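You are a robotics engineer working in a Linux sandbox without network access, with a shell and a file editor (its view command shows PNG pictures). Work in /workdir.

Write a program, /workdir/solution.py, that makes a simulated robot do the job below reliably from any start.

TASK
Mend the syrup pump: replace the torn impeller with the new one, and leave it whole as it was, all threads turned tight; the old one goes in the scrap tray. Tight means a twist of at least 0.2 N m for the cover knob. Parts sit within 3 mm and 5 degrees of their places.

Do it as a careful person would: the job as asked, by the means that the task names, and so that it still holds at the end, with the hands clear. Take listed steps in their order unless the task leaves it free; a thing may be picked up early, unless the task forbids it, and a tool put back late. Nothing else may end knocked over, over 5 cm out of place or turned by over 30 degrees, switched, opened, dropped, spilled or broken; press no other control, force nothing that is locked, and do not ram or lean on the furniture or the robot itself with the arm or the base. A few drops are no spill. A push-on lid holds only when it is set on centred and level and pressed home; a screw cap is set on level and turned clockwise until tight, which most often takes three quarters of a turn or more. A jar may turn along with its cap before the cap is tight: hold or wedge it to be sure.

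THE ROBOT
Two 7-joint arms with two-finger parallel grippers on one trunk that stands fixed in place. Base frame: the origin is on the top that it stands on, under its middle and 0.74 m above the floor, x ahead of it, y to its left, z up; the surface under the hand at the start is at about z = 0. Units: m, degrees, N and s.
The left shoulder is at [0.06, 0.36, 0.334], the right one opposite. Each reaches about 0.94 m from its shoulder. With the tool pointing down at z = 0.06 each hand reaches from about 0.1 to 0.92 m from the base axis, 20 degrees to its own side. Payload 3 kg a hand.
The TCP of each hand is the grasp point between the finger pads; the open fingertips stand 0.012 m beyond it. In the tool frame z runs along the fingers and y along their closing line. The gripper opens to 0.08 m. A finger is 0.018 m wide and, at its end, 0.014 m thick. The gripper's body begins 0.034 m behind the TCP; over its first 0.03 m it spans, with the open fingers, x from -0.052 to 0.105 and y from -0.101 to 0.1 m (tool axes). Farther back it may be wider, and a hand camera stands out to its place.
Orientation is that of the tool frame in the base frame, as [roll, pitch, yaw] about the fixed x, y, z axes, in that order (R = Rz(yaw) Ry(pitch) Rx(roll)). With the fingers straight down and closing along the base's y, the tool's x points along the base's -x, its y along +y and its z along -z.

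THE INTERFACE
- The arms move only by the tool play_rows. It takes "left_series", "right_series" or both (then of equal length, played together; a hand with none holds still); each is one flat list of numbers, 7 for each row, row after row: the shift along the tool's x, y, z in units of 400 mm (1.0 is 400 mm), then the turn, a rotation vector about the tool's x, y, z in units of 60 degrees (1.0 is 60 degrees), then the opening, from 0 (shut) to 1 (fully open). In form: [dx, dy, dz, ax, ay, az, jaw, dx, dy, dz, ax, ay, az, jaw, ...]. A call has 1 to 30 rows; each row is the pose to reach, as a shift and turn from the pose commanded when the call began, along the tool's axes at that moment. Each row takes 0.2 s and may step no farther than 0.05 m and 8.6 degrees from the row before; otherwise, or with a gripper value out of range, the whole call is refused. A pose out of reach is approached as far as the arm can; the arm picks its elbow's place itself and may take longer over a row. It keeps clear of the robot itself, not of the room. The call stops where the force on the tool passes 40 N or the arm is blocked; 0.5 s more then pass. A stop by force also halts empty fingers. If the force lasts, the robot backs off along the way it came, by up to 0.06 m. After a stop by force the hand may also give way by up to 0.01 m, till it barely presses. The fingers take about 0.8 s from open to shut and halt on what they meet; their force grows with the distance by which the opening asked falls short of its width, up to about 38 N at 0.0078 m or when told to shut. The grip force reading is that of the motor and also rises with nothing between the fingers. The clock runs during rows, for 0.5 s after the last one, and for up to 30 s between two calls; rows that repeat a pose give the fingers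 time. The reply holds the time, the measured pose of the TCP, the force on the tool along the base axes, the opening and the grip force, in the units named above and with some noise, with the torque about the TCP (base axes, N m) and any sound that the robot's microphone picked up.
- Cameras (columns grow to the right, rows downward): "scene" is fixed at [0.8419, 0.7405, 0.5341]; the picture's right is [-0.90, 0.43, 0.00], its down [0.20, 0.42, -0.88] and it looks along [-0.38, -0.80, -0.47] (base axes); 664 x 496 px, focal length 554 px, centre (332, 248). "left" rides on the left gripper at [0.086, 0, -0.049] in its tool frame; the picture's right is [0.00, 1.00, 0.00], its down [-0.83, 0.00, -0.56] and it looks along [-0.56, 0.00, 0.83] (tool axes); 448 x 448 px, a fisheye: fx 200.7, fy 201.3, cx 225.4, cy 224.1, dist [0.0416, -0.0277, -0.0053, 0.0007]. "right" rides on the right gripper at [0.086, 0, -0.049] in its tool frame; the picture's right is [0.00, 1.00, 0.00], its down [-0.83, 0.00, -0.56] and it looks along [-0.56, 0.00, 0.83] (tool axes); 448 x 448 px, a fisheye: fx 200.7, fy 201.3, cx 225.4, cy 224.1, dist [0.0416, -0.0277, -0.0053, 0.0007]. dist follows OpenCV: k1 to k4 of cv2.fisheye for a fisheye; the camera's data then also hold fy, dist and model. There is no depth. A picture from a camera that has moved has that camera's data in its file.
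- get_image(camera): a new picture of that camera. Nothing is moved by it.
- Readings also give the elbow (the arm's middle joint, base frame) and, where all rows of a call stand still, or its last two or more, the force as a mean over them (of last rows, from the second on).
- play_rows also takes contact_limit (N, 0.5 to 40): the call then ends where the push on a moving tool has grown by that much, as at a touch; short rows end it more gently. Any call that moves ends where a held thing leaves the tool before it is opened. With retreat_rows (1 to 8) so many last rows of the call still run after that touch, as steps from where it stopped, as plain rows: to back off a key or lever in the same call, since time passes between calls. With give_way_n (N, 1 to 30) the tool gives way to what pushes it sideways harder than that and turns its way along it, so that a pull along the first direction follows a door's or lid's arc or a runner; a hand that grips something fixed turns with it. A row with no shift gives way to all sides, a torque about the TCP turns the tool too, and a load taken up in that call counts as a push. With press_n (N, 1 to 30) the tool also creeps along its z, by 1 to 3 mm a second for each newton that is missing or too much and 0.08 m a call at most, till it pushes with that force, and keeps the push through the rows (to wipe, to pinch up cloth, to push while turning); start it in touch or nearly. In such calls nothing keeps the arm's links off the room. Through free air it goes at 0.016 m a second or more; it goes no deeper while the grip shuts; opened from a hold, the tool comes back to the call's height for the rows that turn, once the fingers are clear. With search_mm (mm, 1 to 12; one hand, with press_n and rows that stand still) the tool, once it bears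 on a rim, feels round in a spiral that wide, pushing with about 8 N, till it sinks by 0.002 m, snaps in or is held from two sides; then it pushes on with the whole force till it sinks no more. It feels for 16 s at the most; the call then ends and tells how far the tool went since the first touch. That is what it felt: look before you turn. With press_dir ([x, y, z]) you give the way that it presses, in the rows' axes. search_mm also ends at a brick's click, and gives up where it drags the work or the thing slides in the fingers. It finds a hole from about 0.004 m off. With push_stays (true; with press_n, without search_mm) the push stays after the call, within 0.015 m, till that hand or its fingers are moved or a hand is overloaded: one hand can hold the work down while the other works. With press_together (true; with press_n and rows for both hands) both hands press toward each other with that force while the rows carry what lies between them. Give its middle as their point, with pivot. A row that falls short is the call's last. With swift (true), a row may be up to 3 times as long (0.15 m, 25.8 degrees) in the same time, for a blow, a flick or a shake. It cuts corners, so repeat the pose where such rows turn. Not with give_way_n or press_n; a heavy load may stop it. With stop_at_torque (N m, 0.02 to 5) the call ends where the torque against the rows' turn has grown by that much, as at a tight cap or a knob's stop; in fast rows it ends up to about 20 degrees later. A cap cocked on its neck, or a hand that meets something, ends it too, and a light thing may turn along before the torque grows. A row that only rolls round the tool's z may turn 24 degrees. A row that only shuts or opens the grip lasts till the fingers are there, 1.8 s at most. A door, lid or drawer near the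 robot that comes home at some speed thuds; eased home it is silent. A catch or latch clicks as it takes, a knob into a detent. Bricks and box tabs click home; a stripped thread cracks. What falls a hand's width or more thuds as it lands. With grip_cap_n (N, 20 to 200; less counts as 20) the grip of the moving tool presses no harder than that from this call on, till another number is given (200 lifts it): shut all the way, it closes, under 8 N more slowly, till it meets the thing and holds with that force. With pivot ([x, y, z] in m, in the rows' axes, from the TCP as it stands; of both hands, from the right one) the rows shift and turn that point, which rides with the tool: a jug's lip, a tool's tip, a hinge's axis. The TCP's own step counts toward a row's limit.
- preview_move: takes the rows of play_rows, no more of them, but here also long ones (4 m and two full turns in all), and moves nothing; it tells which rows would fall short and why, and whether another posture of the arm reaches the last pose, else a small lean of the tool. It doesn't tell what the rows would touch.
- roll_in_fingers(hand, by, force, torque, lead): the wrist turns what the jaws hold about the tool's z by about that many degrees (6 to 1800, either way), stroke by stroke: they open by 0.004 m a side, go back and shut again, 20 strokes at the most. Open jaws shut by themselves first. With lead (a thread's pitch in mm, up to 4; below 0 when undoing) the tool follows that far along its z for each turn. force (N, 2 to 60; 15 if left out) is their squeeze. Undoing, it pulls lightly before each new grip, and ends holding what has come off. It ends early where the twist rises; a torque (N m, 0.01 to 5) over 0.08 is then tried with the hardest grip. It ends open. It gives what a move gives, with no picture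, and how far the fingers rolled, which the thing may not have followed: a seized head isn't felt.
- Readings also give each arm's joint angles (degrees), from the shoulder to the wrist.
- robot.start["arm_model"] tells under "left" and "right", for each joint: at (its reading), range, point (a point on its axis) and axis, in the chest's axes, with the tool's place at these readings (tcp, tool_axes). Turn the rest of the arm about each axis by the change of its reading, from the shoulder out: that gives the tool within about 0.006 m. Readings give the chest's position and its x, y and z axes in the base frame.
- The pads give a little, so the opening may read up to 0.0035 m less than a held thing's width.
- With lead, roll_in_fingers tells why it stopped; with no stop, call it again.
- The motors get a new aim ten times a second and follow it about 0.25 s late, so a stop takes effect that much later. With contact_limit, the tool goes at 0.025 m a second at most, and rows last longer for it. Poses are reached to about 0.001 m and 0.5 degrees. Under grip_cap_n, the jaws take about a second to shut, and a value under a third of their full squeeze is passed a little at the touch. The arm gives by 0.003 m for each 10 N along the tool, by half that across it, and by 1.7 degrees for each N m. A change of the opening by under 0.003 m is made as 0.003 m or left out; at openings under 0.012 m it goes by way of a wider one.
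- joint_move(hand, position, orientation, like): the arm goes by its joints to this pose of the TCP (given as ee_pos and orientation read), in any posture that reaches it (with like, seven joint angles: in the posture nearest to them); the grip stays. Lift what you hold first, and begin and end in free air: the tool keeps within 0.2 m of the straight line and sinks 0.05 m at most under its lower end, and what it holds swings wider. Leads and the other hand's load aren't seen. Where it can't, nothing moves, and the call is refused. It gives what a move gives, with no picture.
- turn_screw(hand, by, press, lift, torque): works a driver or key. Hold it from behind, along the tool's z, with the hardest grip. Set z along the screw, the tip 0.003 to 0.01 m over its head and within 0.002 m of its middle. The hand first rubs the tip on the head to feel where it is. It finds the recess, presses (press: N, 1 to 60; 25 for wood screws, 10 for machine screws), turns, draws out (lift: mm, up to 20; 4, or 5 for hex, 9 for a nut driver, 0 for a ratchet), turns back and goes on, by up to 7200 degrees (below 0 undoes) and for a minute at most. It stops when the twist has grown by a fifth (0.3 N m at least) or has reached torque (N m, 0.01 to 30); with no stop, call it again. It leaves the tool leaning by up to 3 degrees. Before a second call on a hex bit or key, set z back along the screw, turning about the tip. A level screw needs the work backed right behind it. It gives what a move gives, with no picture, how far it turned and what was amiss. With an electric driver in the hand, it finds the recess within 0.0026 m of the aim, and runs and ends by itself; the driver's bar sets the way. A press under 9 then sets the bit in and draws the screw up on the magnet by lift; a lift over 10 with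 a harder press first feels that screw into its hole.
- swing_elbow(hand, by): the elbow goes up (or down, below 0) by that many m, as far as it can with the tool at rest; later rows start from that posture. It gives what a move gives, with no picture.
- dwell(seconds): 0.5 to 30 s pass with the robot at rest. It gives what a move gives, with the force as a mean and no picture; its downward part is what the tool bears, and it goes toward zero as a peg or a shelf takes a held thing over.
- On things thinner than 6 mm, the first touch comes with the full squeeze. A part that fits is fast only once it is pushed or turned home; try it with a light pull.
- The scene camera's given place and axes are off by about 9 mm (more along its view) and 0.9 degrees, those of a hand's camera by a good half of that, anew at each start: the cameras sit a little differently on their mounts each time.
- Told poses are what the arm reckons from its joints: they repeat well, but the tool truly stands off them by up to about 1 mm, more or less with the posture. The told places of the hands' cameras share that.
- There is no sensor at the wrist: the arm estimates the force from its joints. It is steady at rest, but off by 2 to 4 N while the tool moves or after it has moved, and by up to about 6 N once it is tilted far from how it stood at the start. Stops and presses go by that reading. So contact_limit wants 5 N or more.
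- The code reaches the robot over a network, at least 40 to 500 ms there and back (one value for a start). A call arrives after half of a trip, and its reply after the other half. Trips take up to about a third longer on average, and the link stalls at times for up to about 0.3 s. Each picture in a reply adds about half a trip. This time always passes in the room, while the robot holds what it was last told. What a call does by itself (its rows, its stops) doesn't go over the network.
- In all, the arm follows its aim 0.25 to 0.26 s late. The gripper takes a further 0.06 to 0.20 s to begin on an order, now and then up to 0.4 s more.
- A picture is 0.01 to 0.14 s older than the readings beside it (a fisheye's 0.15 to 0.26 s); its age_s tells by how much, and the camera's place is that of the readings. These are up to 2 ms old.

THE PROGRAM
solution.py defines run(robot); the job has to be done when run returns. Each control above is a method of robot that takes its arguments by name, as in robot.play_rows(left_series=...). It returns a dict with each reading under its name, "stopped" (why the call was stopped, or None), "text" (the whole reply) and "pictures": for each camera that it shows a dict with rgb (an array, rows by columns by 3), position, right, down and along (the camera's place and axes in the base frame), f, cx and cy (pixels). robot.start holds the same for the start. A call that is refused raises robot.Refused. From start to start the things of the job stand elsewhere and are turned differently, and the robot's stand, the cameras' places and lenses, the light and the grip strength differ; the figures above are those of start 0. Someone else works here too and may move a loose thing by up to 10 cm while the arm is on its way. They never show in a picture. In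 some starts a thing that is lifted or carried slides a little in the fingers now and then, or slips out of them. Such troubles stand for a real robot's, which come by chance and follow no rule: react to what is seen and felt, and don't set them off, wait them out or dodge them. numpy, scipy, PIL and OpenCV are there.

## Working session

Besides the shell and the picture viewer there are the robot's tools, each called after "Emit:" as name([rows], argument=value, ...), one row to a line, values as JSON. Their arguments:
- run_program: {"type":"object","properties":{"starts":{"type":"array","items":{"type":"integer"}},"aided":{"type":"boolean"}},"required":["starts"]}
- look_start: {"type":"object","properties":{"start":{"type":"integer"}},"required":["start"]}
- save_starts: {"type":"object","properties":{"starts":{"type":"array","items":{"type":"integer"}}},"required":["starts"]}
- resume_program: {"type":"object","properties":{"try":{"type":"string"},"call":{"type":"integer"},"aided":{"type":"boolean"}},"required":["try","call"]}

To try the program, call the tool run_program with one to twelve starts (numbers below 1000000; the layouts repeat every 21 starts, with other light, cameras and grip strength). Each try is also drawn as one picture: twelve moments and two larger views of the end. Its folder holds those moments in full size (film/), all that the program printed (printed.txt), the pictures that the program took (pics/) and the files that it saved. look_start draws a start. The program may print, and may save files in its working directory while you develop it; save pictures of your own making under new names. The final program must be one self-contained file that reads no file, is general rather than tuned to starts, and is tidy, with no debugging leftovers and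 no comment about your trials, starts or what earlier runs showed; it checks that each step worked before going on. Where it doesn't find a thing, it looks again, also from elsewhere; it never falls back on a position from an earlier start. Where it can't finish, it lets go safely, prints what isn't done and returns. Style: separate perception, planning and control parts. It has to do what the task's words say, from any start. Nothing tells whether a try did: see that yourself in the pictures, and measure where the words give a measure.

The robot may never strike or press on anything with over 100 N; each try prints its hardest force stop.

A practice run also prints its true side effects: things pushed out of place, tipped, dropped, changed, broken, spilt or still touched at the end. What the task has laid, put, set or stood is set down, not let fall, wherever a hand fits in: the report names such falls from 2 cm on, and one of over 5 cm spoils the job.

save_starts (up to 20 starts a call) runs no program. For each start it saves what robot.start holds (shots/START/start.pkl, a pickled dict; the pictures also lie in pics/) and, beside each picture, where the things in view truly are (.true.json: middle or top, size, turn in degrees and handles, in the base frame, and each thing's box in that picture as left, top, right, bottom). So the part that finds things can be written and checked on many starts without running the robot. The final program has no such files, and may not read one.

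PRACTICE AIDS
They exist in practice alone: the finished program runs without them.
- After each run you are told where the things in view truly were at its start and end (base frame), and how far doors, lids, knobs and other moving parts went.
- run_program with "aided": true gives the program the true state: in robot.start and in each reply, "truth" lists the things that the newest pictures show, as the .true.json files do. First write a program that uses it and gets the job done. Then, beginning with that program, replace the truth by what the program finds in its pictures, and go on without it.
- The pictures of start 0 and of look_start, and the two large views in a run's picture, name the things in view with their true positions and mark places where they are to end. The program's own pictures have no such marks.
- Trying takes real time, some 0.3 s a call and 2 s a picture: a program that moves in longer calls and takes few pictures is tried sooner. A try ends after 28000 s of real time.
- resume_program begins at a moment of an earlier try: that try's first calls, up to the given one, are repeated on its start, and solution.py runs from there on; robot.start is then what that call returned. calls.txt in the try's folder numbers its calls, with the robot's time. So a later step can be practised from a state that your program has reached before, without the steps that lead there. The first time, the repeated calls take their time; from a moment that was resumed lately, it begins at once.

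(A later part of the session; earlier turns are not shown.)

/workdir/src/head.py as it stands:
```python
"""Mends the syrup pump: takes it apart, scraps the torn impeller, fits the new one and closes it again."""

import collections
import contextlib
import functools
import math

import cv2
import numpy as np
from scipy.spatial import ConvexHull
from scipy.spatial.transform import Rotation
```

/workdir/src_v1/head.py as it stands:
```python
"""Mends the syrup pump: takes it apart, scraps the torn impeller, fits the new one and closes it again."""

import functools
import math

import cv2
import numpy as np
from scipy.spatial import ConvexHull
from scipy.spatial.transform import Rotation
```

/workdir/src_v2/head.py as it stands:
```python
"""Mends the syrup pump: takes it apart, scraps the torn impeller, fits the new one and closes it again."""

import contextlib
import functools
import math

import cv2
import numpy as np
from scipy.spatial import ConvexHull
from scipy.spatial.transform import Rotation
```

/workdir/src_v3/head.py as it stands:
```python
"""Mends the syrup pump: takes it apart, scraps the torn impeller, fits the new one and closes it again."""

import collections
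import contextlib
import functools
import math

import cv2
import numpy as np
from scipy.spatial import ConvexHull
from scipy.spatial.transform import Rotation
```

```bash
cd /workdir && cat src/d_fit.py src/e_see.py
```

```text
# ---------------------------------------------------------------------------
# Perception: fitting shapes to edges
# ---------------------------------------------------------------------------

def cast(bodies, rays):
    """The distance and colour of what each ray from the camera meets first."""
    depth, colour = np.full(len(rays), np.inf), np.zeros(len(rays), int)
    for shape, pose in bodies:
        eye, local = inverse(pose)[:3, 3], rays @ pose[:3, :3]
        for solid in shape.bodies:
            run = solid.entry(eye, local)
            nearer = run < depth
            depth[nearer], colour[nearer] = run[nearer], solid.colour
    return depth, colour


def sample(image, pixels):
    pixels = pixels.astype(np.float32)
    return cv2.remap(image, pixels[..., 0], pixels[..., 1], cv2.INTER_LINEAR, borderMode=cv2.BORDER_REPLICATE)


class Contour:
    """The edge points of one body that a view should show, and where the picture has them."""

    def __init__(self, view, bodies, index, whole=False):
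        shape, pose = bodies[index]
        chosen = shape.outline(inverse(pose)[:3, 3])
        points = apply(pose, shape.points[chosen])
        pixels = view.pixels(points)
        along = view.pixels(points + shape.tangents[chosen] @ pose[:3, :3].T * 1e-4) - pixels
        span = np.linalg.norm(along, axis=1) * 1e4 * shape.lengths[chosen]
        reach = np.linalg.norm(points, axis=1)
        keep = cast([bodies[index]], unit(points))[0] > reach - 0.0012
        possible = span[keep].sum()
        if not whole:
            keep &= view.inside(pixels) & view.clear(pixels)
        keep[keep] = cast(bodies[:index] + bodies[index + 1:], unit(points[keep]))[0] > reach[keep] - 0.0012
        self.share = span[keep].sum() / max(possible, 1.0)
        self.view, self.bodies, self.index = view, bodies, index
        self.points, self.pixels = shape.points[chosen][keep], pixels[keep]
        self.normals = unit(along[keep])[:, ::-1] * (1, -1)
        self.weights = np.minimum(span[keep] / 3, 1.0)
        self.offsets, self.found = np.zeros(len(self.points)), np.zeros(len(self.points), bool)

    def profiles(self, image, steps):
        line = self.pixels[:, None] + self.normals[:, None] * steps[None, :, None]
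        side = self.normals[:, None, ::-1] * (1, -1)
        return sum(sample(image, line + side * k) for k in (-1, 0, 1)) / 3

    def select(self, keep):
        for name in ("points", "pixels", "normals", "weights", "offsets", "found"):
            setattr(self, name, getattr(self, name)[keep])

    def thinned(self, count):
        """Indices of about so many points, evenly spread."""
        total = np.cumsum(self.weights)
        return np.unique(np.searchsorted(total, np.linspace(0, total[-1], count))) if len(total) else []

    def face(self, colour):
        """Keeps the points on the border of a colour, with their normals turned into it."""
        behind, ahead = (cast(self.bodies, self.view.rays(self.pixels + self.normals * k))[1] for k in (-0.8, 0.8))
        sign = (ahead == colour).astype(float) - (behind == colour)
        self.normals = self.normals * sign[:, None]
        self.select(sign != 0)

    def search(self, reach, colour=None):
        """Looks across each edge for a step: of any kind, or into the given colour."""
        if colour:
            self.face(colour)
        if not len(self.points):
            return self
        steps = np.arange(-reach - 1, reach + 1.01, 0.5)
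        if colour:
            values = self.profiles(self.view.likeness(colour), steps)
            strength, least = values[:, 2:] - values[:, :-2], 0.08
        else:
            values = self.profiles(self.view.image, steps)
            strength, least = np.linalg.norm(values[:, 2:] - values[:, :-2], axis=2), 4.0
        before, here, after = strength[:, :-2], strength[:, 1:-1], strength[:, 2:]
        peaks = (here >= before) & (here > after) & (here > least)
        score = np.where(peaks, np.sqrt(np.abs(here)) * np.exp(-(steps[2:-2] / reach) ** 2), 0)
        rows, best = np.arange(len(score)), score.argmax(1)
        before, here, after = before[rows, best], here[rows, best], after[rows, best]
        self.found = score[rows, best] > 0
        fraction = 0.25 * (before - after) / np.minimum(before - 2 * here + after, -1e-6)
        self.offsets = np.where(self.found, steps[2:-2][best] + fraction, 0)
        return self

    def misses(self, pose):
        """How far each point lies from its edge in the picture, in pixels, with the body at that pose."""
        return ((self.view.pixels(apply(pose, self.points)) - self.pixels) * self.normals).sum(1) - self.offsets


def agreement(contours, within=0.9):
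    """The share of the expected edges that the pictures show in place."""
    total = sum(c.weights.sum() for c in contours)
    return sum(c.weights[c.found & (np.abs(c.offsets) < within)].sum() for c in contours) / max(total, 8.0)


def align(arrange, spread, stages, guess=None):
    """Fits parameters so that the edges of shapes fall on those of the pictures.

    arrange(parameters) gives, for each view, (view, fitted bodies, hiding bodies) with poses in the
    camera's frame. spread is each parameter's prior deviation, stages are (reach in pixels, colours).
    """
    spread = np.asarray(spread, float)
    state = np.zeros(len(spread)) if guess is None else np.asarray(guess) / spread

    def look(reach, colours):
        return [(v, Contour(view, fitted + hiding, i).search(reach, colour))
                for v, (view, fitted, hiding) in enumerate(arrange(state * spread))
                for i in range(len(fitted)) for colour in colours]

    def misses(contours, at):
        views = arrange(at * spread)
        return np.concatenate([c.misses(views[v][1][c.index][1]) for v, c in contours])

    for reach, colours in stages:
        contours = look(reach, colours)
        weights = np.concatenate([c.weights * c.found for _, c in contours])
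        base = misses(contours, state)
        slope = np.stack([misses(contours, state + 0.01 * e) - base for e in np.eye(len(state))], 1) / 0.01
        step = np.zeros(len(state))
        for scale in np.geomspace(reach * 0.7, max(0.35, reach * 0.15), 5):
            trust = weights / (1 + ((base + slope @ step) / scale) ** 2) ** 2 / (2.5 * scale) ** 2
            step = np.linalg.solve(slope.T @ (slope * trust[:, None]) + np.eye(len(state)),
                                   -slope.T @ (trust * base) - state)
        state = state + step
    return state * spread, [c for _, c in look(2, (None,))]
# ---------------------------------------------------------------------------
# Perception: finding things
# ---------------------------------------------------------------------------

FINE = [(3, (None,)), (2, (None,)), (2, (None,))]


def coarse(colours, *reaches):
    return [(reach, colours) for reach in reaches]


def calibrate(views, scene, stages, with_fingers=True):
    """Fits the camera's place on the hand together with the pump's and the board's poses."""
    mount, pump, board = views[0].mount, scene.pump.pose, scene.board.pose
    riders = [(t.kind.shape, scene.on_pump(t)) for t in scene.assembly() if t is not scene.old]
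    others = [t.body for t in scene.others(scene.board, *scene.assembly())]

    def unpack(x):
        return (mount @ nudge(x), pump @ upright(x[6], x[7], x[8], x[9]), board @ upright(x[10], x[11], x[8], x[12]))

    def arrange(x):
        new_mount, new_pump, new_board = unpack(x)
        world = [(shape, new_pump @ seat) for shape, seat in riders] + [(BOARD.shape, new_board)]
        result = []
        for k, view in enumerate(views):
            to_camera = inverse(shifted(view.tool, x[13 + 3 * k:16 + 3 * k]) @ new_mount)
            pads, fingers = view.fingers(PAD, new_mount), view.fingers(FINGER, new_mount)
            result.append((view, [(shape, to_camera @ pose) for shape, pose in world] + pads * with_fingers,
                           [(shape, to_camera @ pose) for shape, pose in others] + fingers
                           + pads * (not with_fingers)))
        return result

    spread = [0.006, 0.006, 0.009] + [0.6] * 3 + [0.01, 0.01, 0.0005, 3, 0.01, 0.01, 3] + [0.0003] * 3 * len(views)
    x, contours = align(arrange, spread, stages)
    mount, pump, scene.board.pose = unpack(x)
    scene.set_pump(pump)
    for view in views:
        view.mount = mount
    return agreement(contours)


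class Sighting:
    """A pose that fits the pictures, and how well."""

    def __init__(self, pose, edges, colour, seen):
        self.pose, self.edges, self.colour, self.seen = pose, edges, colour, seen
        self.score = edges * colour * min(1.0, seen / 0.5)


def colour_samples(view, bodies, colour):
    """How much the visible face of the first body has its colour, point by point."""
    shape, pose = bodies[0]
    corners = view.pixels(apply(pose, shape.corners))
    pixels = np.stack(np.meshgrid(*np.linspace(corners.min(0), corners.max(0), 28).T), axis=-1).reshape(-1, 2)
    pixels = pixels[view.inside(pixels) & view.clear(pixels)]
    rays = view.rays(pixels)
    own, colours = cast(bodies[:1], rays)
    pixels = pixels[(colours == colour) & (own <= cast(bodies, rays)[0])]
    return sample(view.likeness(colour), pixels[None])[0] if len(pixels) else np.zeros(1)


def fit(views, kind, pose, others, spread, stages, pivot=None, riders=()):
    """Refines a pose. spread holds the prior deviations along and about the pivot's axes."""
    pivot = frame(apply(pose, kind.middle)) if pivot is None else pivot
    group = [(kind.shape, pose)] + list(riders)
    hiding = [view.bodies(others) + view.fingers(PAD) + view.fingers(FINGER) for view in views]

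    def change(x):
        return pivot @ nudge(x) @ inverse(pivot)

    def arrange(x):
        moved = [(shape, change(x) @ at) for shape, at in group]
        return [(view, view.bodies(moved), hidden) for view, hidden in zip(views, hiding)]

    x, contours = align(arrange, spread, stages)
    colour = 1.0
    if kind.colour:
        colour = np.concatenate([colour_samples(v, own + hidden, kind.colour) for v, own, hidden in arrange(x)]).mean()
    seen = np.mean([max(c.share for c in contours if c.view is view) for view in views])
    return Sighting(change(x) @ pose, agreement(contours), min(1.0, colour / 0.65), seen)


def stages_for(kind, *reaches):
    """First after the kind's colour, if it has one, then after any edge."""
    return coarse((kind.colour,), *reaches) + FINE


def outline_scores(view, kind, poses, others, offsets, step):
    """How well the outline of each pose, moved by each offset, suits a picture."""
    scores = np.zeros((len(poses), len(offsets)))
    pixel = view.project(poses[0][:3, 3])
    if not (view.inside(pixel, -40) and view.clear(pixel - (0, 40))):
        return scores
    to_camera = inverse(view.camera)
    shifts = np.float32(offsets @ to_camera[:3, :3].T)
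    blur = 0.5 * step * view.focal[0] / np.linalg.norm(apply(to_camera, poses[0][:3, 3]))
    field = view.edge_field(kind.colour, max(round(blur * 3) / 3, 1.0))
    for k, pose in enumerate(poses):
        contour = Contour(view, view.bodies([(kind.shape, pose)] + list(others)), 0, whole=True)
        if kind.colour:
            contour.face(kind.colour)
        contour.select(contour.thinned(60))
        if len(contour.points) >= 10:
            x, y = contour.normals.T
            ways = contour.normals if kind.colour else np.c_[x * x - y * y, 2 * x * y]
            pixels = view.pixels(np.float32(apply(to_camera @ pose, contour.points)) + shifts[:, None])
            scores[k] = sample(field, pixels).reshape(len(shifts), -1) @ ways.ravel() / len(ways)
    return scores


def scan(views, kind, poses, radius, step, others=(), count=4):
    """Slides poses over a level square. Gives (score, pose) for the best places."""
    line = np.arange(-radius, radius + step / 2, step)
    offsets = np.stack(np.meshgrid(line, line, [0.0]), axis=-1).reshape(-1, 3)
    scores = np.mean([outline_scores(view, kind, poses, others, offsets, step) for view in views], axis=0)
    best = []
    for _ in range(count):
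        k, i = np.unravel_index(scores.argmax(), scores.shape)
        if scores[k, i] < 0.08:
            break
        best.append((scores[k, i], shifted(poses[k], offsets[i])))
        scores[:, np.linalg.norm(offsets - offsets[i], axis=1) < max(3 * step, kind.radius / 2)] = 0
    return best


def scan_step(kind):
    return 0.008 if kind in (PUMP, TRAY) else 0.004


def scenery(scene, thing):
    return [t.body for t in scene.others(scene.board, *scene.group(thing))]


def refine(views, scene, thing, pose, spread, *reaches):
    riders = [(t.kind.shape, pose @ scene.on_pump(t)) for t in scene.group(thing)[1:] if t.kind.flat]
    return fit(views, thing.kind, pose, scenery(scene, thing), spread, stages_for(thing.kind, *reaches), None, riders)


def best_sighting(sightings, least):
    best = max(sightings, key=lambda s: s.score, default=None)
    return best if best and best.score > least else None


def find_near(view, scene, thing):
    """Looks for a loose thing where it was last seen."""
    step = scan_step(thing.kind) / 2
    poses = [turned(thing.pose, yaw) for yaw in range(-20, 21, 5)]
    found = scan([view], thing.kind, poses, 4 * step, step, scenery(scene, thing), 1)
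    poses = [thing.pose] + [pose for _, pose in found]
    spread = (0.003, 0.003, 0.001, 2, 2, 6) if lean(thing.pose) > 1 else (0.003, 0.003, 0, 0, 0, 6)
    return best_sighting([refine([view], scene, thing, pose, spread, 5, 3) for pose in poses], thing.kind.least_score)


def seat_sightings(views, scene, thing):
    """Heights and turns at which a thing may sit on its stud or shaft."""
    seat, flat = scene.seat(thing), thing.kind.flat
    spread = (0.0003, 0.0003, 0.003, 0.3, 0.3, 1 if flat else 10)
    rises = {0, 0.003, 0.006, round(thing.pose[2, 3] - seat[2, 3], 3) if thing.fitted else 0.012}
    poses = [raised(turned(seat, yaw), rise) for rise in rises for yaw in ((0,) if flat else (0, 15, 30, 45))]
    sightings = [refine(views, scene, thing, pose, spread, 5, 3) for pose in poses]
    return [s for s in sightings if s.pose[2, 3] > seat[2, 3] - 0.003]


def find_on_seat(view, scene, thing):
    return best_sighting(seat_sightings([view], scene, thing), thing.kind.least_score)


def promising(views, scene, thing, centres, rotation, period, count):
    """The poses that suit the pictures best, with a thing lying in one way in squares around some centres."""
    kind, step = thing.kind, scan_step(thing.kind)
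    yaws = np.arange(0, period, min(15, math.degrees(1.7 * step / kind.radius)))
    found = [entry for centre in centres
             for entry in scan(views, kind, [upright(*centre, yaw) @ kind.lying(rotation) for yaw in yaws],
                               15 * step, step)]
    twins = [t for t in scene.others(thing) if (t.kind.colour, t.kind.period) == (kind.colour, kind.period)]
    poses = [pose for _, pose in sorted(found, key=lambda entry: -entry[0])]
    return [pose for pose in poses if all(apart(apply(pose, kind.middle), t) for t in twins)][:count]


def apart(point, thing):
    """Whether a point lies off a thing: beside it or over it."""
    x, y, z = apply(inverse(thing.pose), point)
    return math.hypot(x, y) > 0.02 or z > 2 * thing.kind.middle[2] + 0.002


def squares(kind, xs, ys, height):
    """Centres of the squares that a scan needs to cover an area."""
    size = 30 * scan_step(kind)
    return [(x, y, height) for x in np.arange(xs[0] + size / 2, xs[1] + size / 4, size)
            for y in np.arange(ys[0] + size / 2, ys[1] + size / 4, size)]


def find_standing(view, scene, thing):
    """Looks in a whole picture for a thing that stands on the board."""
    centres = squares(thing.kind, WORK_X, WORK_Y, BOARD_TOP)
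    poses = promising([view], scene, thing, centres, np.eye(3), thing.kind.period, 8)
    return best_sighting([refine([view], scene, thing, pose, (0.006, 0.006, 0, 0, 0, 6), 6, 3) for pose in poses],
                         thing.kind.least_score)


def polish(views, scene, thing, sighting, spread):
    """Rocks a middling fit about each axis for as long as that leads to a better one."""
    for _ in range(4):
        middle = frame(apply(sighting.pose, thing.kind.middle))
        rocked = [middle @ nudge(np.r_[0, 0, 0, axis * angle]) @ inverse(middle) @ sighting.pose
                  for axis in np.eye(3) for angle in (-12, 12)]
        better = best_sighting([refine(views, scene, thing, pose, spread, 6, 4, 3) for pose in rocked],
                               sighting.score + 0.01)
        if not better:
            break
        sighting = better
    return sighting


def find_lost(views, scene, thing, x, y):
    """Looks in pictures from several sides for a thing near a place: on the board or the pump, upright or not."""
    kind, pump = thing.kind, scene.pump.pose
    centres = squares(kind, (x - 0.12, x + 0.12), (y - 0.12, y + 0.12), BOARD_TOP + 0.002 * bool(kind.falls))
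    spread = (0.004, 0.004, 0.005, 7, 7, 7) if kind.falls else (0.006, 0.006, 0, 0, 0, 6)
    sightings, ledges = [], []
    if kind.falls and math.hypot(x - pump[0, 3], y - pump[1, 3]) < 0.18:
        sightings = seat_sightings(views, scene, thing)
        ledges = [apply(pump, (along, 0, height)) for along, height in PUMP_LEDGES]
    for spin, fall in ((0, 0),) + kind.falls:
        places = centres + (ledges if fall < 30 or not kind.flat else [])
        rotation, period = turn("zx", (spin, fall)), 360 if fall % 180 else kind.period
        poses = promising(views, scene, thing, places, rotation, period, 5)
        sightings += [refine(views, scene, thing, pose, spread, 6, 4, 3) for pose in poses]
        sure = best_sighting([s for s in sightings if s.score > 0.72 and scene.admits(thing, s.pose)], 0)
        if sure:
            return sure
    sightings.sort(key=lambda s: -s.score)
    sightings += [polish(views, scene, thing, s, spread) for s in sightings[:3] if kind.falls and s.score > 0.35]
    return best_sighting([s for s in sightings if scene.admits(thing, s.pose)], kind.least_score)


def find_board(view, scene):
    """The board under the pump."""
    found = scan([view], BOARD, [turned(scene.pump.pose, yaw) for yaw in range(-30, 31, 5)], 0.12, 0.012, count=1)
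    return found[0][1] if found else None


def find_rails(view, scene):
    """Which way round the board lies, told by its rails."""
    poses = [turned(scene.board.pose, yaw) for yaw in (0, 180)]
    hiding, spread = scenery(scene, scene.rails), (0.001, 0.001, 0, 0, 0, 0.1)
    return max(poses, key=lambda pose: fit([view], RAILS, pose, hiding, spread, FINE).edges)


def find_in_hand(view, scene, thing, grasp):
    """A held thing's pose, which may have shifted between the fingers."""
    kind, others = thing.kind, scenery(scene, thing)

    def attempt(change, spread):
        return fit([view], kind, view.tool @ nudge(change) @ grasp, others, spread, stages_for(kind, 5, 4), view.tool)

    unmoved = attempt(np.zeros(6), (0.001, 0.0003, 0.0007, 0.4, 1.5, 4))
    slides = ((0, 0, 0), (-0.003, 0, 0), (0.003, 0, 0), (0, -10, 0), (0, 10, 0), (0, 0, -15), (0, 0, 15))
    sightings = [attempt((x, 0, z, 0, tilt, twist), (0.001, 0.0003, 0.002, 0.7, 3, 6))
                 for x, tilt, twist in slides for z in (0, 0.003, 0.006)]
    unmoved.score += 0.04
    return best_sighting([unmoved] + sightings, 0.55)
```

```bash
cd /workdir && cat devtail.py devflip.py lg.sh; ls runs | tail -8; ls runs/024_start12
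```

```text
# ---- development logging ----
import pickle, traceback, time as _time
_log=open('log.txt','w'); _S={'t':0,'n':0,'calls':0,'truth':None}
def L(*a): _log.write(' '.join(str(x) for x in a)+'\n'); _log.flush()
def P5(p): return '(%.1f %.1f %.1f y%.1f t%.1f%s)'%(p[0]*1e3,p[1]*1e3,p[2]*1e3,p[3],p[4],' r%.0f'%p[5] if abs(p[5])>2 else '')
def PP(T): return 'None' if T is None else '(%.1f %.1f %.1f y%.1f l%.1f)'%(*(T[:3,3]*1e3),heading(T),lean(T))
_print=print
def print(*a): _print('[%.0f]'%_S['t'],*a); L('PRINT',*a)
class _Robot:
    def __init__(s,r): s.r=r; s.start=r.start; s.Refused=r.Refused
    def play_rows(s,**k):
        r=s.r.play_rows(**k); h='left' if 'left_series' in k else 'right'; _S['t']=r['time']; _S['calls']+=1
        ex=[l for l in r['text'].split('\n') if any(w in l for w in('sound','reach','heard','thud','click','crack'))]
        L('  #%d %.1f %s rows%d'%(_S['calls'],r['time'],h[0],len(k[h+'_series'])//7),{a:b for a,b in k.items() if 'series' not in a} or '',P5(place_of(frame(r[h+'_ee_pos'],turn('xyz',r[h+'_orientation'])),90 if h=='right' else -90)),'F',r[h+'_wrist_force'],'Tz',r[h+'_ft_torque'][2],'w',r[h+'_gripper_width'],r[h+'_grip_force'],*(['E',r[h+'_elbow']] if r[h+'_ee_pos'][2]>.3 else []),r['stopped'] or '',' '.join(ex)[:200])
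        return r
    def preview_move(s,**k):
        r=s.r.preview_move(**k); _S['calls']+=1; L('  preview',r['text'][:90]); return r
    def joint_move(s,**k):
        r=s.r.joint_move(**k); _S['t']=r['time']; _S['calls']+=1; h=k['hand']; L('  swing',h,r[h+'_elbow'],r[h+'_joint angles'],r[h+'_ee_pos'],r[h+'_gripper_width'],r['stopped']); return r
    def get_image(s,**k):
        r=s.r.get_image(**k); _S['calls']+=1; _S['pic']=r['pictures'][k['camera']]; _S['truth']=r.get('truth'); return r
    def __getattr__(s,n): return getattr(s.r,n)
_look=Arm.look
def _l(s):
    v=_look(s); _S['n']+=1; v.n=_S['n']
    pickle.dump({'pic':_S['pic'],'tool':v.tool,'opening':v.opening,'mount':v.mount,'truth':_S['truth'],'load':s.load and s.load.name,'grasp':s.grasp,'scene':{t.name:(t.pose,t.fitted) for t in _S['job'].scene.things},'lost':[t.name for t in _S['job'].scene.things if t.lost]},open('v%03d.pkl'%_S['n'],'wb'))
    L('  #%d LOOK v%03d'%(_S['calls'],_S['n']),*(['HELD',s.load.name,_tr(s.load,s.tool@s.grasp),'tooltilt %.1f'%s.place[4]] if s.load else [])); return v
Arm.look=_l
def _tr(thing,pose):
    n={'cover':'pump cover','pump':'syrup pump'}.get(thing.name,'cover knob' if 'knob' in thing.name else thing.name)
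    c=[t for t in _S['truth'] or [] if t['name']==n and 'centre' in t]
    if not c: return ''
    m=apply(pose,(0,0,c[0]['size'][2]/2 if pose is None else {'syrup pump':.054}.get(n,thing.kind.middle[2]))); t=min(c,key=lambda t:np.linalg.norm(t['centre']-m))
    return 'ERR %s yaw %.1f truetilt %s'%(((m-t['centre'])*1e3).round(1).tolist(),wrap(heading(pose)-t['yaw']-(30 if thing.kind.period==60 else 0),thing.kind.period),t.get('tilt'))
def _wrapfind(name):
    f=globals()[name]
    def g(view,scene,thing,*a):
        t0=_time.process_time(); s=f(view,scene,thing,*a)
        L('    ',name,'v%03d'%(view[0] if isinstance(view,list) else view).n,thing.name,*(('e%.2f c%.2f s%.2f'%(s.edges,s.colour,s.seen),PP(s.pose),_tr(thing,s.pose)) if s else ('NONE',)),'%.1fs'%(_time.process_time()-t0),*(['change',((inverse(view.tool)@s.pose)[:3,3]*1e3-a[0][:3,3]*1e3).round(1),'lean %.1f'%lean(frame(rotation=POINTING_DOWN)@inverse(view.tool)@s.pose)] if s and name=='find_in_hand' else []))
        return s
    globals()[name]=g
for _n in [n for n in list(globals()) if n.startswith('find_') and n not in('find_board','find_rails')]: _wrapfind(_n)
def _wrapm(name):
    f=getattr(Job,name)
    def g(s,*a,**k):
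        L(name.upper(),*[x.name for x in a if hasattr(x,'name')]); r=f(s,*a,**k)
        if name=='survey': L('   surveyed',{t.name:PP(t.pose) for t in s.scene.things if not t.fitted})
        return r
    setattr(Job,name,g)
for _n in ('survey','fetch','lay_down','scrap','slide_on','press_in','screw_on','tighten','back_off','search','turn_over','bring_out'):
    if hasattr(Job,_n): _wrapm(_n)
_init=Job.__init__
def _i(s,r): _init(s,r); _S['job']=s
Job.__init__=_i
_run=run
def run(robot):
    try: _run(_Robot(robot))
    except Exception: L(traceback.format_exc()); _print(traceback.format_exc()[-900:])

# ---- development: put things down in awkward poses on purpose ----
_done=set(); _mode=[None]
def _spoil(job,giver,thing):
    if _mode[0] is None: _mode[0]=np.random.default_rng(int(giver.robot.start['pictures']['scene']['rgb'].sum()))
    rng=_mode[0]; _done.add(thing.name); k=thing.kind; P=job.scene.pump.pose
    flip=k is not PLATE and rng.random()<0.85
    _print('DEV',thing.name,'flip' if flip else 'topple'); L('DEVDROP',thing.name,flip)
    spot=upright(P[0,3]+{'right knob':-.05,'cover':.06,'wear plate':.0,'new impeller':.07}[thing.name],P[1,3]+{'right knob':-.29,'cover':-.31,'wear plate':-.2,'new impeller':.15}[thing.name],.008)
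    arm=giver
    if flip:
        arm=job.other(giver); yaw=-90*arm.side
        job.park(giver); giver.swing(offering_place(giver.side),SIDEWAYS_POSTURE)
        pl=[place_of(thing.pose@hand_pose(make_place((0,0,-.003 if k.flat else .003),spin,180)),yaw) for spin in range(0,360,k.period)]
        p=min(pl,key=lambda p:abs(p[3]-yaw)+abs(p[5])); arm.open(.074); arm.swing(behind(p,.08),SIDEWAYS_POSTURE); arm.move(behind(p,.04)); job.grip(arm,thing,Grip(p,.074 if k.flat else .056)); arm.take(thing); giver.let_go(); giver.swing(parking_place(giver.side),DOWNWARD_POSTURE); arm.swing(parking_place(arm.side),DOWNWARD_POSTURE)
        spot=upright(P[0,3]+{'right knob':-.1,'cover':-.12,'new impeller':.12}[thing.name],P[1,3]+{'right knob':.06,'cover':-.0,'new impeller':-.02}[thing.name],.008)
        if thing.name=='cover': spot=upright(P[0,3]+.09,P[1,3]+.15,.008)
        ar=Surroundings(job.scene,thing)
        for _ in range(200):
            spot=upright(P[0,3]+rng.uniform(-.11,.12),P[1,3]+rng.uniform(-.3,.2),.008)
            if ar.clearing(spot)<k.radius+.01 or np.linalg.norm(outward(arm.side,spot[:3,3]))>.72 or min(gap(spot,job.scene.rails.pose@upright(x,y,0)) for x,y in RAIL_PLACES)<.05+k.radius: continue
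            place=plan_release(arm,ar,spot@k.lying(POINTING_DOWN@arm.grasp[:3,:3]),30,.006)
            if place is not None: break
        job.travel(arm,above(place,.012)); job.lower(arm,place); arm.let_go(); job.park(arm)
    else:
        job.travel(arm,make_place((spot[0,3],spot[1,3],.1 if k.flat else .075),-90*arm.side+rng.uniform(-20,20),rng.uniform(66,80))); arm.let_go()
    thing.pose=spot; thing.lost=True
    raise Trouble('dev')
for _m,_names in (('lay_down',('right knob','cover','wear plate')),('press_in',('new impeller',))):
    def _mk(f,names):
        def g(s,arm,thing):
            if thing.name in names and thing.name not in _done: _spoil(s,arm,thing)
            return f(s,arm,thing)
        return g
    setattr(Job,_m,_mk(getattr(Job,_m),_names))
#!/bin/bash
# lg.sh run start pattern before after
grep -v "LOOK v[0-9]*$" runs/$1_start$2/log.txt | sed 's/stopped in row [0-9]* ([a-z]* hand): the force on the tool/STOP/; s/changed by as much as was asked/touch/; s/; the commanded pose is now the measured one//; s/(the readings are from after the stop)//; s/Tz [-0-9.]* //; s/rows[0-9]* //; s/contact_limit/cl/; s/grip_cap_n/cap/; s/truetilt/tt/; s/^ *//' | grep -m${6:-1} -B$4 -A$5 -E "$3" | cut -c1-190
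022_start12
022_start5
022_start7
023_start7
024_start0
024_start12
024_start5
024_start7
calls.txt
film
film.png
log.txt
pics
printed.txt
solution.py
v001.pkl
v002.pkl
v003.pkl
v004.pkl
v005.pkl
v006.pkl
v007.pkl
v008.pkl
v009.pkl
v010.pkl
v011.pkl
v012.pkl
v013.pkl
v014.pkl
v015.pkl
v016.pkl
v017.pkl
v018.pkl
v019.pkl
v020.pkl
v021.pkl
v022.pkl
v023.pkl
v024.pkl
v025.pkl
v026.pkl
v027.pkl
v028.pkl
v029.pkl
v030.pkl
v031.pkl
v032.pkl
v033.pkl
v034.pkl
v035.pkl
v036.pkl
v037.pkl
v038.pkl
v039.pkl
v040.pkl
v041.pkl
v042.pkl
v043.pkl
v044.pkl
v045.pkl
v046.pkl
v047.pkl
v048.pkl
v049.pkl
v050.pkl
v051.pkl
v052.pkl
v053.pkl
v054.pkl
```

```bash
cd /workdir && ./lg.sh 024 12 "DEVDROP new" 3 45; cat runs/024_start12/printed.txt
```

```text
#290 731.5 l {'cl': 14} (616.9 13.1 41.6 y-179.9 t-0.3) F [-0.2, 0.0, 1.6] w 0.0336 0.1  
#291 733.0 l {'cap': 200} (616.9 13.2 41.9 y-179.8 t-0.3) F [-0.5, 0.6, 1.9] w 0.0123 39.7  
#292 734.9 l  (617.4 13.3 56.3 y-179.8 t-0.3) F [0.5, 0.5, -1.1] w 0.0123 40.1  
DEVDROP new impeller True
#293 740.1 l  (520.3 267.7 268.7 y-67.5 t0.0) F [0.6, -2.1, -0.8] w 0.0123 39.7  
#294 743.0 l  (460.8 420.4 331.5 y0.1 t0.3) F [1.4, -1.6, -0.2] w 0.0123 39.9 E [0.015, 0.2939, 0.6511]  
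swing left [0.1692, 0.3211, 0.6391] [16.1, 6.2, 5.3, 132.0, 103.8, 73.2, -139.8] [0.5209, -0.0003, 0.3302] 0.0123 None
#296 748.2 r  (458.6 -419.2 329.7 y0.0 t0.1) F [-1.4, 0.8, 1.5] w 0.0731 0.0 E [-0.001, -0.3682, 0.655]  
swing right [0.173, -0.3469, 0.6401] [10.3, 5.8, -5.1, 137.6, 96.7, 90.0, -143.2] [0.5204, -0.1114, 0.3232] 0.0731 None
#298 753.9 r  (520.5 -71.2 325.9 y89.9 t-93.4) F [-0.5, 1.4, -2.7] w 0.0731 0.0 E [0.174, -0.3369, 0.6391]  
#299 755.5 r  (520.6 -71.4 325.9 y89.9 t-93.7) F [-1.8, 0.7, -1.1] w 0.0563 0.0 E [0.175, -0.337, 0.6392]  
#300 758.4 r {'cl': 14} (521.0 -31.9 328.1 y89.9 t-93.7) F [-0.2, 2.9, 0.5] w 0.0563 0.1 E [0.178, -0.3261, 0.6372]  
#301 759.9 r {'cap': 200} (520.5 -31.4 328.0 y90.0 t-93.7) F [-1.3, 2.8, -1.5] w 0.0185 40.0 E [0.178, -0.3261, 0.6372]  
#302 761.2 l  (519.8 -0.6 330.1 y-90.0 t-86.9) F [1.9, 1.5, -3.6] w 0.028 0.0 E [0.1679, 0.3212, 0.6401]  
#303 762.7 l  (519.8 39.4 331.9 y-90.0 t-86.9) F [2.2, -2.5, -2.9] w 0.028 0.0 E [0.1599, 0.3322, 0.6438]  
swing left [0.002, 0.362, 0.6551] [-4.2, -24.8, -4.1, 144.4, -1.7, 60.5, -7.3] [0.4602, 0.4199, 0.33] 0.028 None
swing right [0.0011, -0.363, 0.6549] [-3.8, -24.9, -4.4, 144.5, -2.3, 60.4, -6.7] [0.4604, -0.4199, 0.3301] 0.0192 None
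#306 777.1 r  (560.0 -20.5 202.6 y0.1 t0.0) F [-1.1, 1.9, -0.3] w 0.0192 39.9  
#307 781.4 r  (591.6 105.7 52.4 y0.1 t0.0) F [-2.0, 2.2, 2.6] w 0.0192 39.7  
#308 783.7 r {'cl': 9} (592.0 105.8 40.7 y0.1 t0.0) F [-1.4, 0.8, 5.9] w 0.0192 39.7  
#309 784.9 r  (592.0 105.9 40.7 y0.1 t0.0) F [-0.8, 1.1, 4.4] w 0.0192 40.3  
#310 786.2 r  (591.6 105.9 39.9 y0.1 t0.0) F [-0.3, -0.6, 1.9] w 0.0357 0.7  
#311 787.7 r  (591.4 105.7 79.8 y0.1 t0.0) F [0.1, 1.4, 0.8] w 0.0353 1.2  
#312 792.7 r  (459.4 -420.0 330.3 y0.1 t0.0) F [1.9, 3.2, 0.0] w 0.0353 0.9 E [0.0001, -0.3638, 0.6551]  
PRINT Setback: dev.
BACK_OFF left new impeller
#313 794.0 l  (460.1 420.2 330.0 y0.2 t0.1) F [0.8, -0.1, 0.3] w 0.0339 0.0 E [0.0021, 0.361, 0.655]  
#314 795.6 l  (460.0 419.9 360.1 y0.2 t0.1) F [1.3, 0.6, -0.9] w 0.0339 0.1 E [-0.0071, 0.3611, 0.654]  
FETCH left new impeller
SEARCH left new impeller
#315 801.0 l  (585.7 118.8 236.0 y-173.1 t-0.3) F [-0.7, 2.1, -0.9] w 0.0798 0.1  
#316 802.2 l  (591.3 106.6 229.9 y-180.6 t-0.2) F [-1.4, 1.4, -0.1] w 0.0798 0.0  
#318 806.6 l  (591.1 106.2 230.0 y-70.4 t0.0) F [1.7, -0.3, 0.8] w 0.0798 0.0  
#320 811.0 l  (591.1 106.3 229.8 y39.6 t-0.1) F [-0.9, 1.1, 0.5] w 0.0798 0.0  
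find_lost v028 new impeller NONE 15.2s
#322 832.0 l  (617.6 78.4 229.8 y-128.7 t0.0) F [-0.7, -0.2, -0.6] w 0.0798 0.0  
#323 834.5 l  (625.6 69.5 230.1 y-182.2 t0.1) F [-0.2, 0.6, -0.3] w 0.0798 0.0  
#325 838.9 l  (624.8 69.4 230.5 y-72.2 t0.0) F [0.1, -0.7, -0.1] w 0.0798 0.2  
#327 843.4 l  (625.0 69.5 230.3 y37.9 t-0.1) F [-0.2, -0.1, -1.2] w 0.0798 0.0  
find_lost v031 new impeller NONE 14.5s
#329 863.8 l  (493.3 70.4 229.7 y-130.8 t0.3) F [1.0, -0.4, 0.9] w 0.0798 0.1  
#330 866.4 l  (445.4 70.3 229.7 y-191.9 t0.0) F [1.7, 0.2, 0.4] w 0.0798 0.1  
#332 870.9 l  (445.2 70.3 229.7 y-82.0 t0.0) F [0.7, -0.9, 0.2] w 0.0798 0.0  
#334 875.3 l  (445.2 70.5 229.3 y28.0 t-0.2) F [-0.4, 0.3, -1.4] w 0.0798 0.0  
find_lost v034 new impeller NONE 16.8s
#336 897.9 l  (604.7 245.1 230.1 y-141.1 t0.2) F [-0.8, -0.9, -0.1] w 0.0798 0.0  
#337 899.5 l  (626.6 269.1 229.8 y-164.0 t-0.1) F [-1.5, -0.3, 0.2] w 0.0798 0.0  
#339 903.9 l  (626.6 269.1 229.6 y-54.2 t0.0) F [-0.1, 0.6, 0.3] w 0.0798 0.1  
#341 908.4 l  (626.3 269.0 229.5 y56.0 t-0.2) F [0.0, -0.3, -1.5] w 0.0798 0.1  
DEV right knob flip
[241] Setback: dev.
DEV cover flip
[531] Setback: dev.
DEV wear plate topple
[659] Setback: the right hand was stopped on its way.
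DEV new impeller flip
[793] Setback: dev.
[1043] Stopped: the new impeller was not found.
[1053] Not done: fitting the new impeller, putting back the wear plate, putting back the cover, putting back the left knob, putting back the right knob.
```

```bash
cd /workdir && cat runs/024_start5/printed.txt; ./lg.sh 024 5 "slipped" 14 1 3
```

```text
DEV right knob flip
[196] Setback: the right knob slipped out of the fingers.
[287] Setback: the right knob slipped out of the fingers.
[484] Stopped: the right knob was not found.
[493] Not done: taking off the right knob, taking off the left knob, taking off the cover, taking off the wear plate, scrapping the torn impeller, fitting the new impeller, putting back the wear plate, putting back the cover, putting back the left knob, putting back the right knob.
#85 163.1 r  (459.6 -419.3 330.2 y0.2 t0.0) F [0.5, 0.0, -1.9] w 0.0262 49.5 E [0.015, -0.285, 0.6488]  
swing right [0.169, -0.3201, 0.639] [16.6, 6.2, 4.8, 132.1, 104.0, 73.4, -140.0] [0.52, 0.0005, 0.3301] 0.0262 None
#87 168.1 l  (460.2 419.8 329.4 y-0.1 t-0.1) F [0.5, -0.5, -0.1] w 0.074 0.1 E [0.007, 0.327, 0.655]  
swing left [0.1699, 0.3511, 0.6409] [1.0, 5.1, 4.7, 137.7, 96.0, 88.2, -143.3] [0.5201, 0.1098, 0.3251] 0.074 None
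#89 173.2 l  (519.4 69.7 326.0 y-89.8 t-92.6) F [0.0, -1.6, 2.6] w 0.074 0.1 E [0.1719, 0.342, 0.64]  
#90 174.4 l  (519.4 69.9 325.9 y-89.8 t-92.6) F [-0.2, -1.8, 2.4] w 0.0559 0.1 E [0.1719, 0.342, 0.64]  
#91 177.0 l {'cl': 14} (519.6 30.3 328.0 y-89.8 t-92.6) F [-0.3, -1.7, 3.0] w 0.0559 0.1 E [0.1759, 0.3319, 0.638]  
#92 178.2 l {'cap': 200} (519.9 30.4 328.0 y-89.8 t-92.6) F [0.6, -2.4, 2.4] w 0.0155 48.8 E [0.1759, 0.3319, 0.638]  
#93 179.4 r  (519.8 0.1 330.0 y90.1 t-87.1) F [3.1, 2.3, -0.8] w 0.0422 0.0 E [0.169, -0.3201, 0.639]  
#94 180.6 r  (520.2 -40.0 331.7 y90.1 t-87.1) F [2.7, 3.1, 0.9] w 0.0422 0.1 E [0.161, -0.332, 0.643]  
swing right [0.0009, -0.3641, 0.6551] [-3.4, -25.0, -4.9, 144.7, -2.2, 60.2, -6.8] [0.4601, -0.4199, 0.3297] 0.0422 None
swing left [0.0001, 0.363, 0.655] [-3.6, -25.0, -4.6, 144.7, -2.2, 60.2, -6.7] [0.4599, 0.4201, 0.3299] 0.0153 None
#97 194.2 l  (434.9 9.6 214.5 y-141.4 t0.2) F [0.1, -0.6, 0.3] w 0.0153 48.8  
#98 195.6 l  (432.3 -53.2 196.8 y-163.3 t0.1) F [0.5, -1.4, 0.6] w 0.0 34.3 stopped in row 4 (left hand): the held thing left the tool heard: thud
PRINT Setback: the right knob slipped out of the fingers.
BACK_OFF right right knob
--
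#121 262.6 r  (445.9 119.3 230.4 y206.2 t0.3) F [1.0, 0.7, -0.7] w 0.0801 0.0  
find_lost v016 right knob e0.77 c1.00 s1.00 (390.7 118.4 16.0 y13.7 l78.8) ERR [-0.5, 0.2, -0.9] yaw -26.3 tt 76 4.4s
#123 272.8 r  (394.2 107.0 59.7 y193.9 t0.2) F [1.9, 0.7, -2.5] w 0.0559 0.0  
find_near v019 right knob e0.66 c1.00 s1.00 (391.3 117.6 16.2 y-167.8 l78.1) ERR [-0.2, -0.7, -0.5] yaw -27.8 tt 76 0.1s
preview every row is in reach
#126 279.6 r  (390.3 93.8 62.1 y177.2 t9.8) F [2.1, -0.3, -1.8] w 0.0559 0.1  
#127 282.2 r {'cl': 14} (397.6 93.6 22.6 y177.2 t9.8) F [0.8, 2.3, -1.2] w 0.0559 0.0  
#128 283.2 r {'cap': 200} (397.6 93.7 22.9 y177.2 t9.8) F [0.4, 2.3, -0.5] w 0.0321 48.4  
#129 284.8 r  (397.4 93.0 36.2 y177.1 t9.8) F [2.1, 1.4, -1.8] w 0.0321 48.9  
LAY_DOWN right right knob
preview right hand would fall short: row 6, 7 (row 6: joint 7 at its end (1 is at the shoulder); s
preview right hand would fall short: row 5, 6, 7 (row 5: joint 7 at its end (1 is at the shoulder)
preview every row is in reach
#133 286.8 r  (397.7 92.3 134.8 y177.1 t9.8) F [1.2, 0.5, -2.6] w 0.0 35.8 stopped in row 6 (right hand): the held thing left the tool 
PRINT Setback: the right knob slipped out of the fingers.
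BACK_OFF right right knob
```

```bash
cd /workdir && ./lg.sh 024 12 "DEVDROP wear" 2 8; cat runs/024_start0/printed.txt;  ./lg.sh 024 0 "slipped" 12 1 3; ./lg.sh 024 5 "slipped" 0 60 2 | tail -60 | grep -E "find_|SEARCH"
```

```text
#260 651.2 r {'cap': 200} (525.0 -31.3 103.4 y89.7 t0.0) F [-0.1, 1.4, 1.7] w 0.0577 40.0  
#261 654.7 r  (524.7 -30.9 148.1 y89.7 t0.0) F [0.0, 1.5, 0.7] w 0.057 37.7  
DEVDROP wear plate False
#262 658.9 r  (525.2 -231.0 119.7 y109.1 t78.6) F [1.1, -1.1, 3.2] w 0.057 37.3 STOP passed its limit at 50 N  
PRINT Setback: the right hand was stopped on its way.
BACK_OFF right wear plate
#263 660.8 r  (524.9 -231.1 150.0 y109.1 t78.7) F [-1.5, 0.5, -0.2] w 0.057 37.5  
LAY_DOWN right wear plate
#264 666.0 r  (533.6 -230.6 46.9 y89.7 t0.0) F [0.3, 0.8, 1.4] w 0.057 37.4  
#265 LOOK v024 HELD wear plate ERR [-0.4, -1.4, 0.5] yaw -0.2 tt 17 tooltilt 0.0
find_in_hand v024 wear plate e0.66 c1.00 s0.98 (533.5 -228.7 35.4 y90.4 l12.1) ERR [-0.5, -0.5, 0.3] yaw 0.4 tt 17 0.3s change [-1.7  0.1  0.1] lean 12.1
DEV right knob flip
[197] Setback: dev.
DEV cover topple
[409] Setback: dev.
DEV wear plate topple
[465] Setback: the right hand was stopped on its way.
DEV new impeller flip
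[554] Setback: the new impeller slipped out of the fingers.
[771] Stopped: the new impeller was not found.
[777] Not done: fitting the new impeller, putting back the wear plate, putting back the cover, putting back the left knob, putting back the right knob.
swing left [0.1691, 0.321, 0.639] [16.2, 6.2, 5.1, 132.1, 103.9, 73.5, -140.0] [0.5203, -0.0002, 0.33] 0.016 None
#264 530.7 r  (458.9 -418.9 331.0 y0.1 t-0.1) F [0.5, 1.1, 0.5] w 0.0729 0.0 E [-0.005, -0.3982, 0.6521]  
swing right [0.171, -0.3451, 0.641] [14.1, 5.4, -8.7, 137.6, 96.7, 89.6, -143.3] [0.5204, -0.1102, 0.3244] 0.0729 None
#266 535.9 r  (520.2 -70.1 326.8 y89.9 t-92.9) F [-1.6, -3.6, -0.8] w 0.0729 0.0 E [0.172, -0.335, 0.6401]  
#267 537.0 r  (520.2 -70.0 326.7 y89.9 t-92.9) F [-1.8, -3.5, -0.9] w 0.0559 0.0 E [0.172, -0.335, 0.6401]  
#268 539.6 r {'cl': 14} (520.3 -30.0 328.7 y89.9 t-92.9) F [1.3, -2.6, -1.3] w 0.0559 0.1 E [0.175, -0.3241, 0.638]  
#269 541.5 r {'cap': 200} (520.0 -30.2 328.7 y89.8 t-92.9) F [1.1, -2.9, -0.4] w 0.0211 36.8 E [0.175, -0.3241, 0.638]  
#270 542.7 l  (520.3 -0.0 329.8 y-90.2 t-87.1) F [-4.1, 3.3, 0.3] w 0.0322 0.2 E [0.1691, 0.321, 0.639]  
#271 543.8 l  (520.1 39.9 331.8 y-90.1 t-87.1) F [-5.1, 5.7, 0.5] w 0.0322 0.0 E [0.161, 0.332, 0.6429]  
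swing left [0.0021, 0.3639, 0.6551] [-3.3, -24.8, -5.0, 144.3, -2.3, 60.7, -6.6] [0.4597, 0.4205, 0.3301] 0.0322 None
swing right [0.001, -0.3618, 0.655] [-3.9, -24.9, -4.3, 144.6, -2.2, 60.3, -6.8] [0.4599, -0.4202, 0.3296] 0.02 None
#274 554.2 r  (445.1 -331.6 260.5 y62.3 t0.3) F [-1.0, 1.2, 1.1] w 0.0 28.2 stopped in row 8 (right hand): the held thing left the tool heard: thud
PRINT Setback: the new impeller slipped out of the fingers.
BACK_OFF left new impeller
SEARCH right right knob
find_lost v020 right knob NONE 10.7s
find_lost v023 right knob NONE 11.4s
find_lost v026 right knob NONE 9.6s
find_lost v029 right knob NONE 3.1s
find_lost v032 right knob NONE 8.1s
find_lost v035 right knob NONE 10.4s
find_lost v038 right knob NONE 3.3s
find_lost v041 right knob NONE 3.4s
find_lost v044 right knob NONE 3.6s
```

```bash
cd /workdir && cat /tmp/f2.py; cat dv.py; cat layouts.txt | head -30
```

```text
exec(open('/workdir/dv.py').read())
import multiprocessing as mp,re
cv2.setNumThreads(1)
C=[('016_start11',47,'cover'),('016_start4',10,'cover'),('016_start10',35,'wear plate'),('018_start16',10,'cover'),('018_start19',48,'wear plate'),('018_start18',77,'cover'),('016_start19',17,'left knob'),('016_start18',16,'left knob'),('016_start15',6,'right knob'),('016_start11',16,'wear plate'),('016_start10',10,'cover'),('016_start30',35,'wear plate'),('016_start15',42,'torn impeller'),('018_start1',34,'torn impeller'),('019_start8',18,'cover'),('019_start10',28,'new impeller'),('019_start11',24,'wear plate'),('019_start3',16,'left knob')]
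def job(c):
    run,n,name=c
    V=[LV(run,n+k) for k in range(3)]; sc=V[0].scene; th=[t for t in sc.things if t.name==name][0]
    t0=time.process_time(); s=find_lost(V,sc,th,*th.pose[:2,3]); dt=time.process_time()-t0
    if not s: return f'{c} NONE {dt:.0f}s'
    sc.note(th,s.pose); tp=truepose(V[0],th,s.pose)
    pickle.dump({t.name:(t.pose,t.fitted) for t in sc.things},open(f'/tmp/case_{run}_{n}.pkl','wb'))
    return f'{c} {s.score:.2f} lean {lean(s.pose):.0f}/{lean(th.pose):.0f} fit {th.fitted} err {((apply(s.pose,th.kind.middle)-apply(tp,th.kind.middle))*1e3).round(1)} {dt:.0f}s yelev {np.degrees(np.arcsin(s.pose[2,1])):.0f}'
for r in mp.Pool(os.cpu_count()).map(job,C,1): print(r)
# dev helpers for runs made with devtail
import pickle,glob,os,sys,time
exec(open('/workdir/src/head.py').read())
for f in sorted(glob.glob('/workdir/src/[a-f]_*.py')): exec(compile(open(f).read(),f,'exec'))
np.set_printoptions(precision=2,suppress=True,linewidth=170)
def LV(run,n):
    p=f'/workdir/runs/{run}/v{n:03d}.pkl'; d=pickle.load(open(p,'rb'))
    v=View(d['pic'],d['tool'],d['opening'],d['mount']); v.raw=d['pic']['rgb']; v.d=d; v.name=f'{run}:{n}'; v.truth=d['truth']
    sc=Scene()
    for t in sc.things: t.pose,t.fitted=d['scene'][t.name]
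    for t in sc.things: t.lost=t.name in d.get('lost',[])
    v.scene=sc; v.n=n
    return v
def orthov(v,c,z,half=0.03,N=400,yaw=0):
    g=np.linspace(half,-half,N); X,Y=np.meshgrid(g,g,indexing='ij')
    P=np.stack([X,Y,0*X],-1)@turn('z',yaw).T+(c[0],c[1],z)
    im=cv2.remap(v.raw[...,::-1].copy(),*v.project(P).astype(np.float32).transpose(2,0,1),cv2.INTER_CUBIC)
    cv2.putText(im,v.name,(4,14),0,0.5,(0,255,255),1); return im
def cropv(v,c,half=50,S=4):
    u=np.round(v.project(np.array(c))).astype(int); M=np.array([[S,0,-(u[0]-half)*S+(S-1)/2],[0,S,-(u[1]-half)*S+(S-1)/2]],float)
    im=cv2.warpAffine(v.raw[...,::-1].copy(),M,(2*half*S,)*2,flags=cv2.INTER_CUBIC); cv2.putText(im,v.name,(4,14),0,0.5,(0,255,255),1); return im,M
def overlay(v,im,M,bodies,n=1,col=(0,255,0)):
    B=v.bodies(bodies)+v.fingers(PAD)+v.fingers(FINGER)
    for i in range(n):
        c=Contour(v,B,i).search(2)
        for p,f,o in zip(c.pixels,c.found,c.offsets):
            q=M@np.r_[p,1]; cv2.circle(im,(int(q[0]*16),int(q[1]*16)),16,col if f and abs(o)<.9 else (0,0,255),-1,cv2.LINE_AA,4)
    return im
def tile(ims,cols,out='/workdir/v/a.png'):
    ims=list(ims); ims+=[0*ims[0]]*(-len(ims)%cols)
    cv2.imwrite(out,np.vstack([np.hstack(ims[i:i+cols]) for i in range(0,len(ims),cols)]))
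def tru(v,name): return [t for t in v.truth if t['name']==name and 'centre' in t]
def truepose(v,thing,near=None):
    n={'cover':'pump cover','pump':'syrup pump'}.get(thing.name,'cover knob' if 'knob' in thing.name else thing.name)
    c=tru(v,n) if v.truth else []
    if not c: return None
    near=thing.pose if near is None else near
    t=min(c,key=lambda t:np.linalg.norm(t['centre']-near[:3,3])) if near is not None else c[0]
    h={'syrup pump':.054}.get(n,thing.kind.middle[2])
    return upright(t['centre'][0],t['centre'][1],t['centre'][2]-h,t['yaw']+(30 if thing.kind.period==60 else 0))
== 0 [0.4163, 0.3401, 0.3514] [180.0, 0.0, 180.0] [0.629, -0.1717, 0.3788] [-180.0, 0.0, 180.0] chest [-0.0001, -0.0, 0.3341] cam [0.8419 0.7405 0.5341] 554.2 (496, 664, 3)
    new impeller [0.418, 0.157, 0.026] [0.042, 0.037, 0.036] 37.0
    wear plate [0.525, 0.02, 0.096] [0.116, 0.058, 0.008] 90.0
    pump cover [0.525, 0.02, 0.113] [0.116, 0.058, 0.026] 90.0
    cover knob [0.525, -0.026, 0.124] [0.028, 0.028, 0.032] 90.0
    cover knob [0.525, 0.066, 0.124] [0.028, 0.028, 0.032] 90.0
    scrap tray [0.535, 0.3, 0.02] [0.1, 0.09, 0.024] 90.0
    stapler [0.34, 0.66, 0.176] [0.15, 0.038, 0.032] -100.0
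    tape dispenser [0.55, 0.65, 0.196] [0.15, 0.058, 0.072] -90.0
    syrup pump [0.525, 0.02, 0.062] [0.15, 0.11, 0.108] 90.0
    syrup pump board [0.535, 0.02, 0.008] [0.72, 0.33, 0.015] 90.0
    syrup pump leaflet [0.179, 0.063, 0.133] [0.42, 0.193, 0.265] 90.0
== 1 [0.4225, 0.3072, 0.3455] [180.0, 0.0, -179.9] [0.6684, -0.1799, 0.3771] [-180.0, 0.0, 180.0] chest [0.0001, -0.0, 0.3339] cam [0.7212 0.8337 0.4451] 571.7 (496, 664, 3)
    new impeller [0.398, 0.136, 0.026] [0.042, 0.037, 0.036] 39.0
    wear plate [0.525, 0.02, 0.096] [0.116, 0.058, 0.008] 90.0
    pump cover [0.525, 0.02, 0.113] [0.116, 0.058, 0.026] 90.0
    cover knob [0.525, -0.026, 0.124] [0.028, 0.028, 0.032] 90.0
    cover knob [0.525, 0.066, 0.124] [0.028, 0.028, 0.032] 90.0
    scrap tray [0.535, 0.3, 0.02] [0.1, 0.09, 0.024] 90.0
    stapler [0.34, 0.66, 0.176] [0.15, 0.038, 0.032] -100.0
    tape dispenser [0.55, 0.65, 0.196] [0.15, 0.058, 0.072] -90.0
    syrup pump leaflet [0.199, 0.067, 0.133] [0.42, 0.193, 0.265] 101.0
    syrup pump [0.525, 0.02, 0.062] [0.15, 0.11, 0.108] 90.0
    syrup pump board [0.535, 0.02, 0.008] [0.72, 0.33, 0.015] 90.0
== 2 [0.4844, 0.4008, 0.3586] [180.0, 0.0, 180.0] [0.6176, -0.1601, 0.3393] [180.0, 0.0, 179.9] chest [-0.0, -0.0001, 0.334] cam [ 0.8701 -0.5656  0.5133] 679.6 (496, 664, 3)
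    new impeller [0.409, 0.25, 0.026] [0.042, 0.037, 0.036] 173.0
    wear plate [0.525, 0.02, 0.096] [0.116, 0.058, 0.008] 90.0
    pump cover [0.525, 0.02, 0.113] [0.116, 0.058, 0.026] 90.0
    cover knob [0.525, -0.026, 0.124] [0.028, 0.028, 0.032] 90.0
    cover knob [0.525, 0.066, 0.124] [0.028, 0.028, 0.032] 90.0
```

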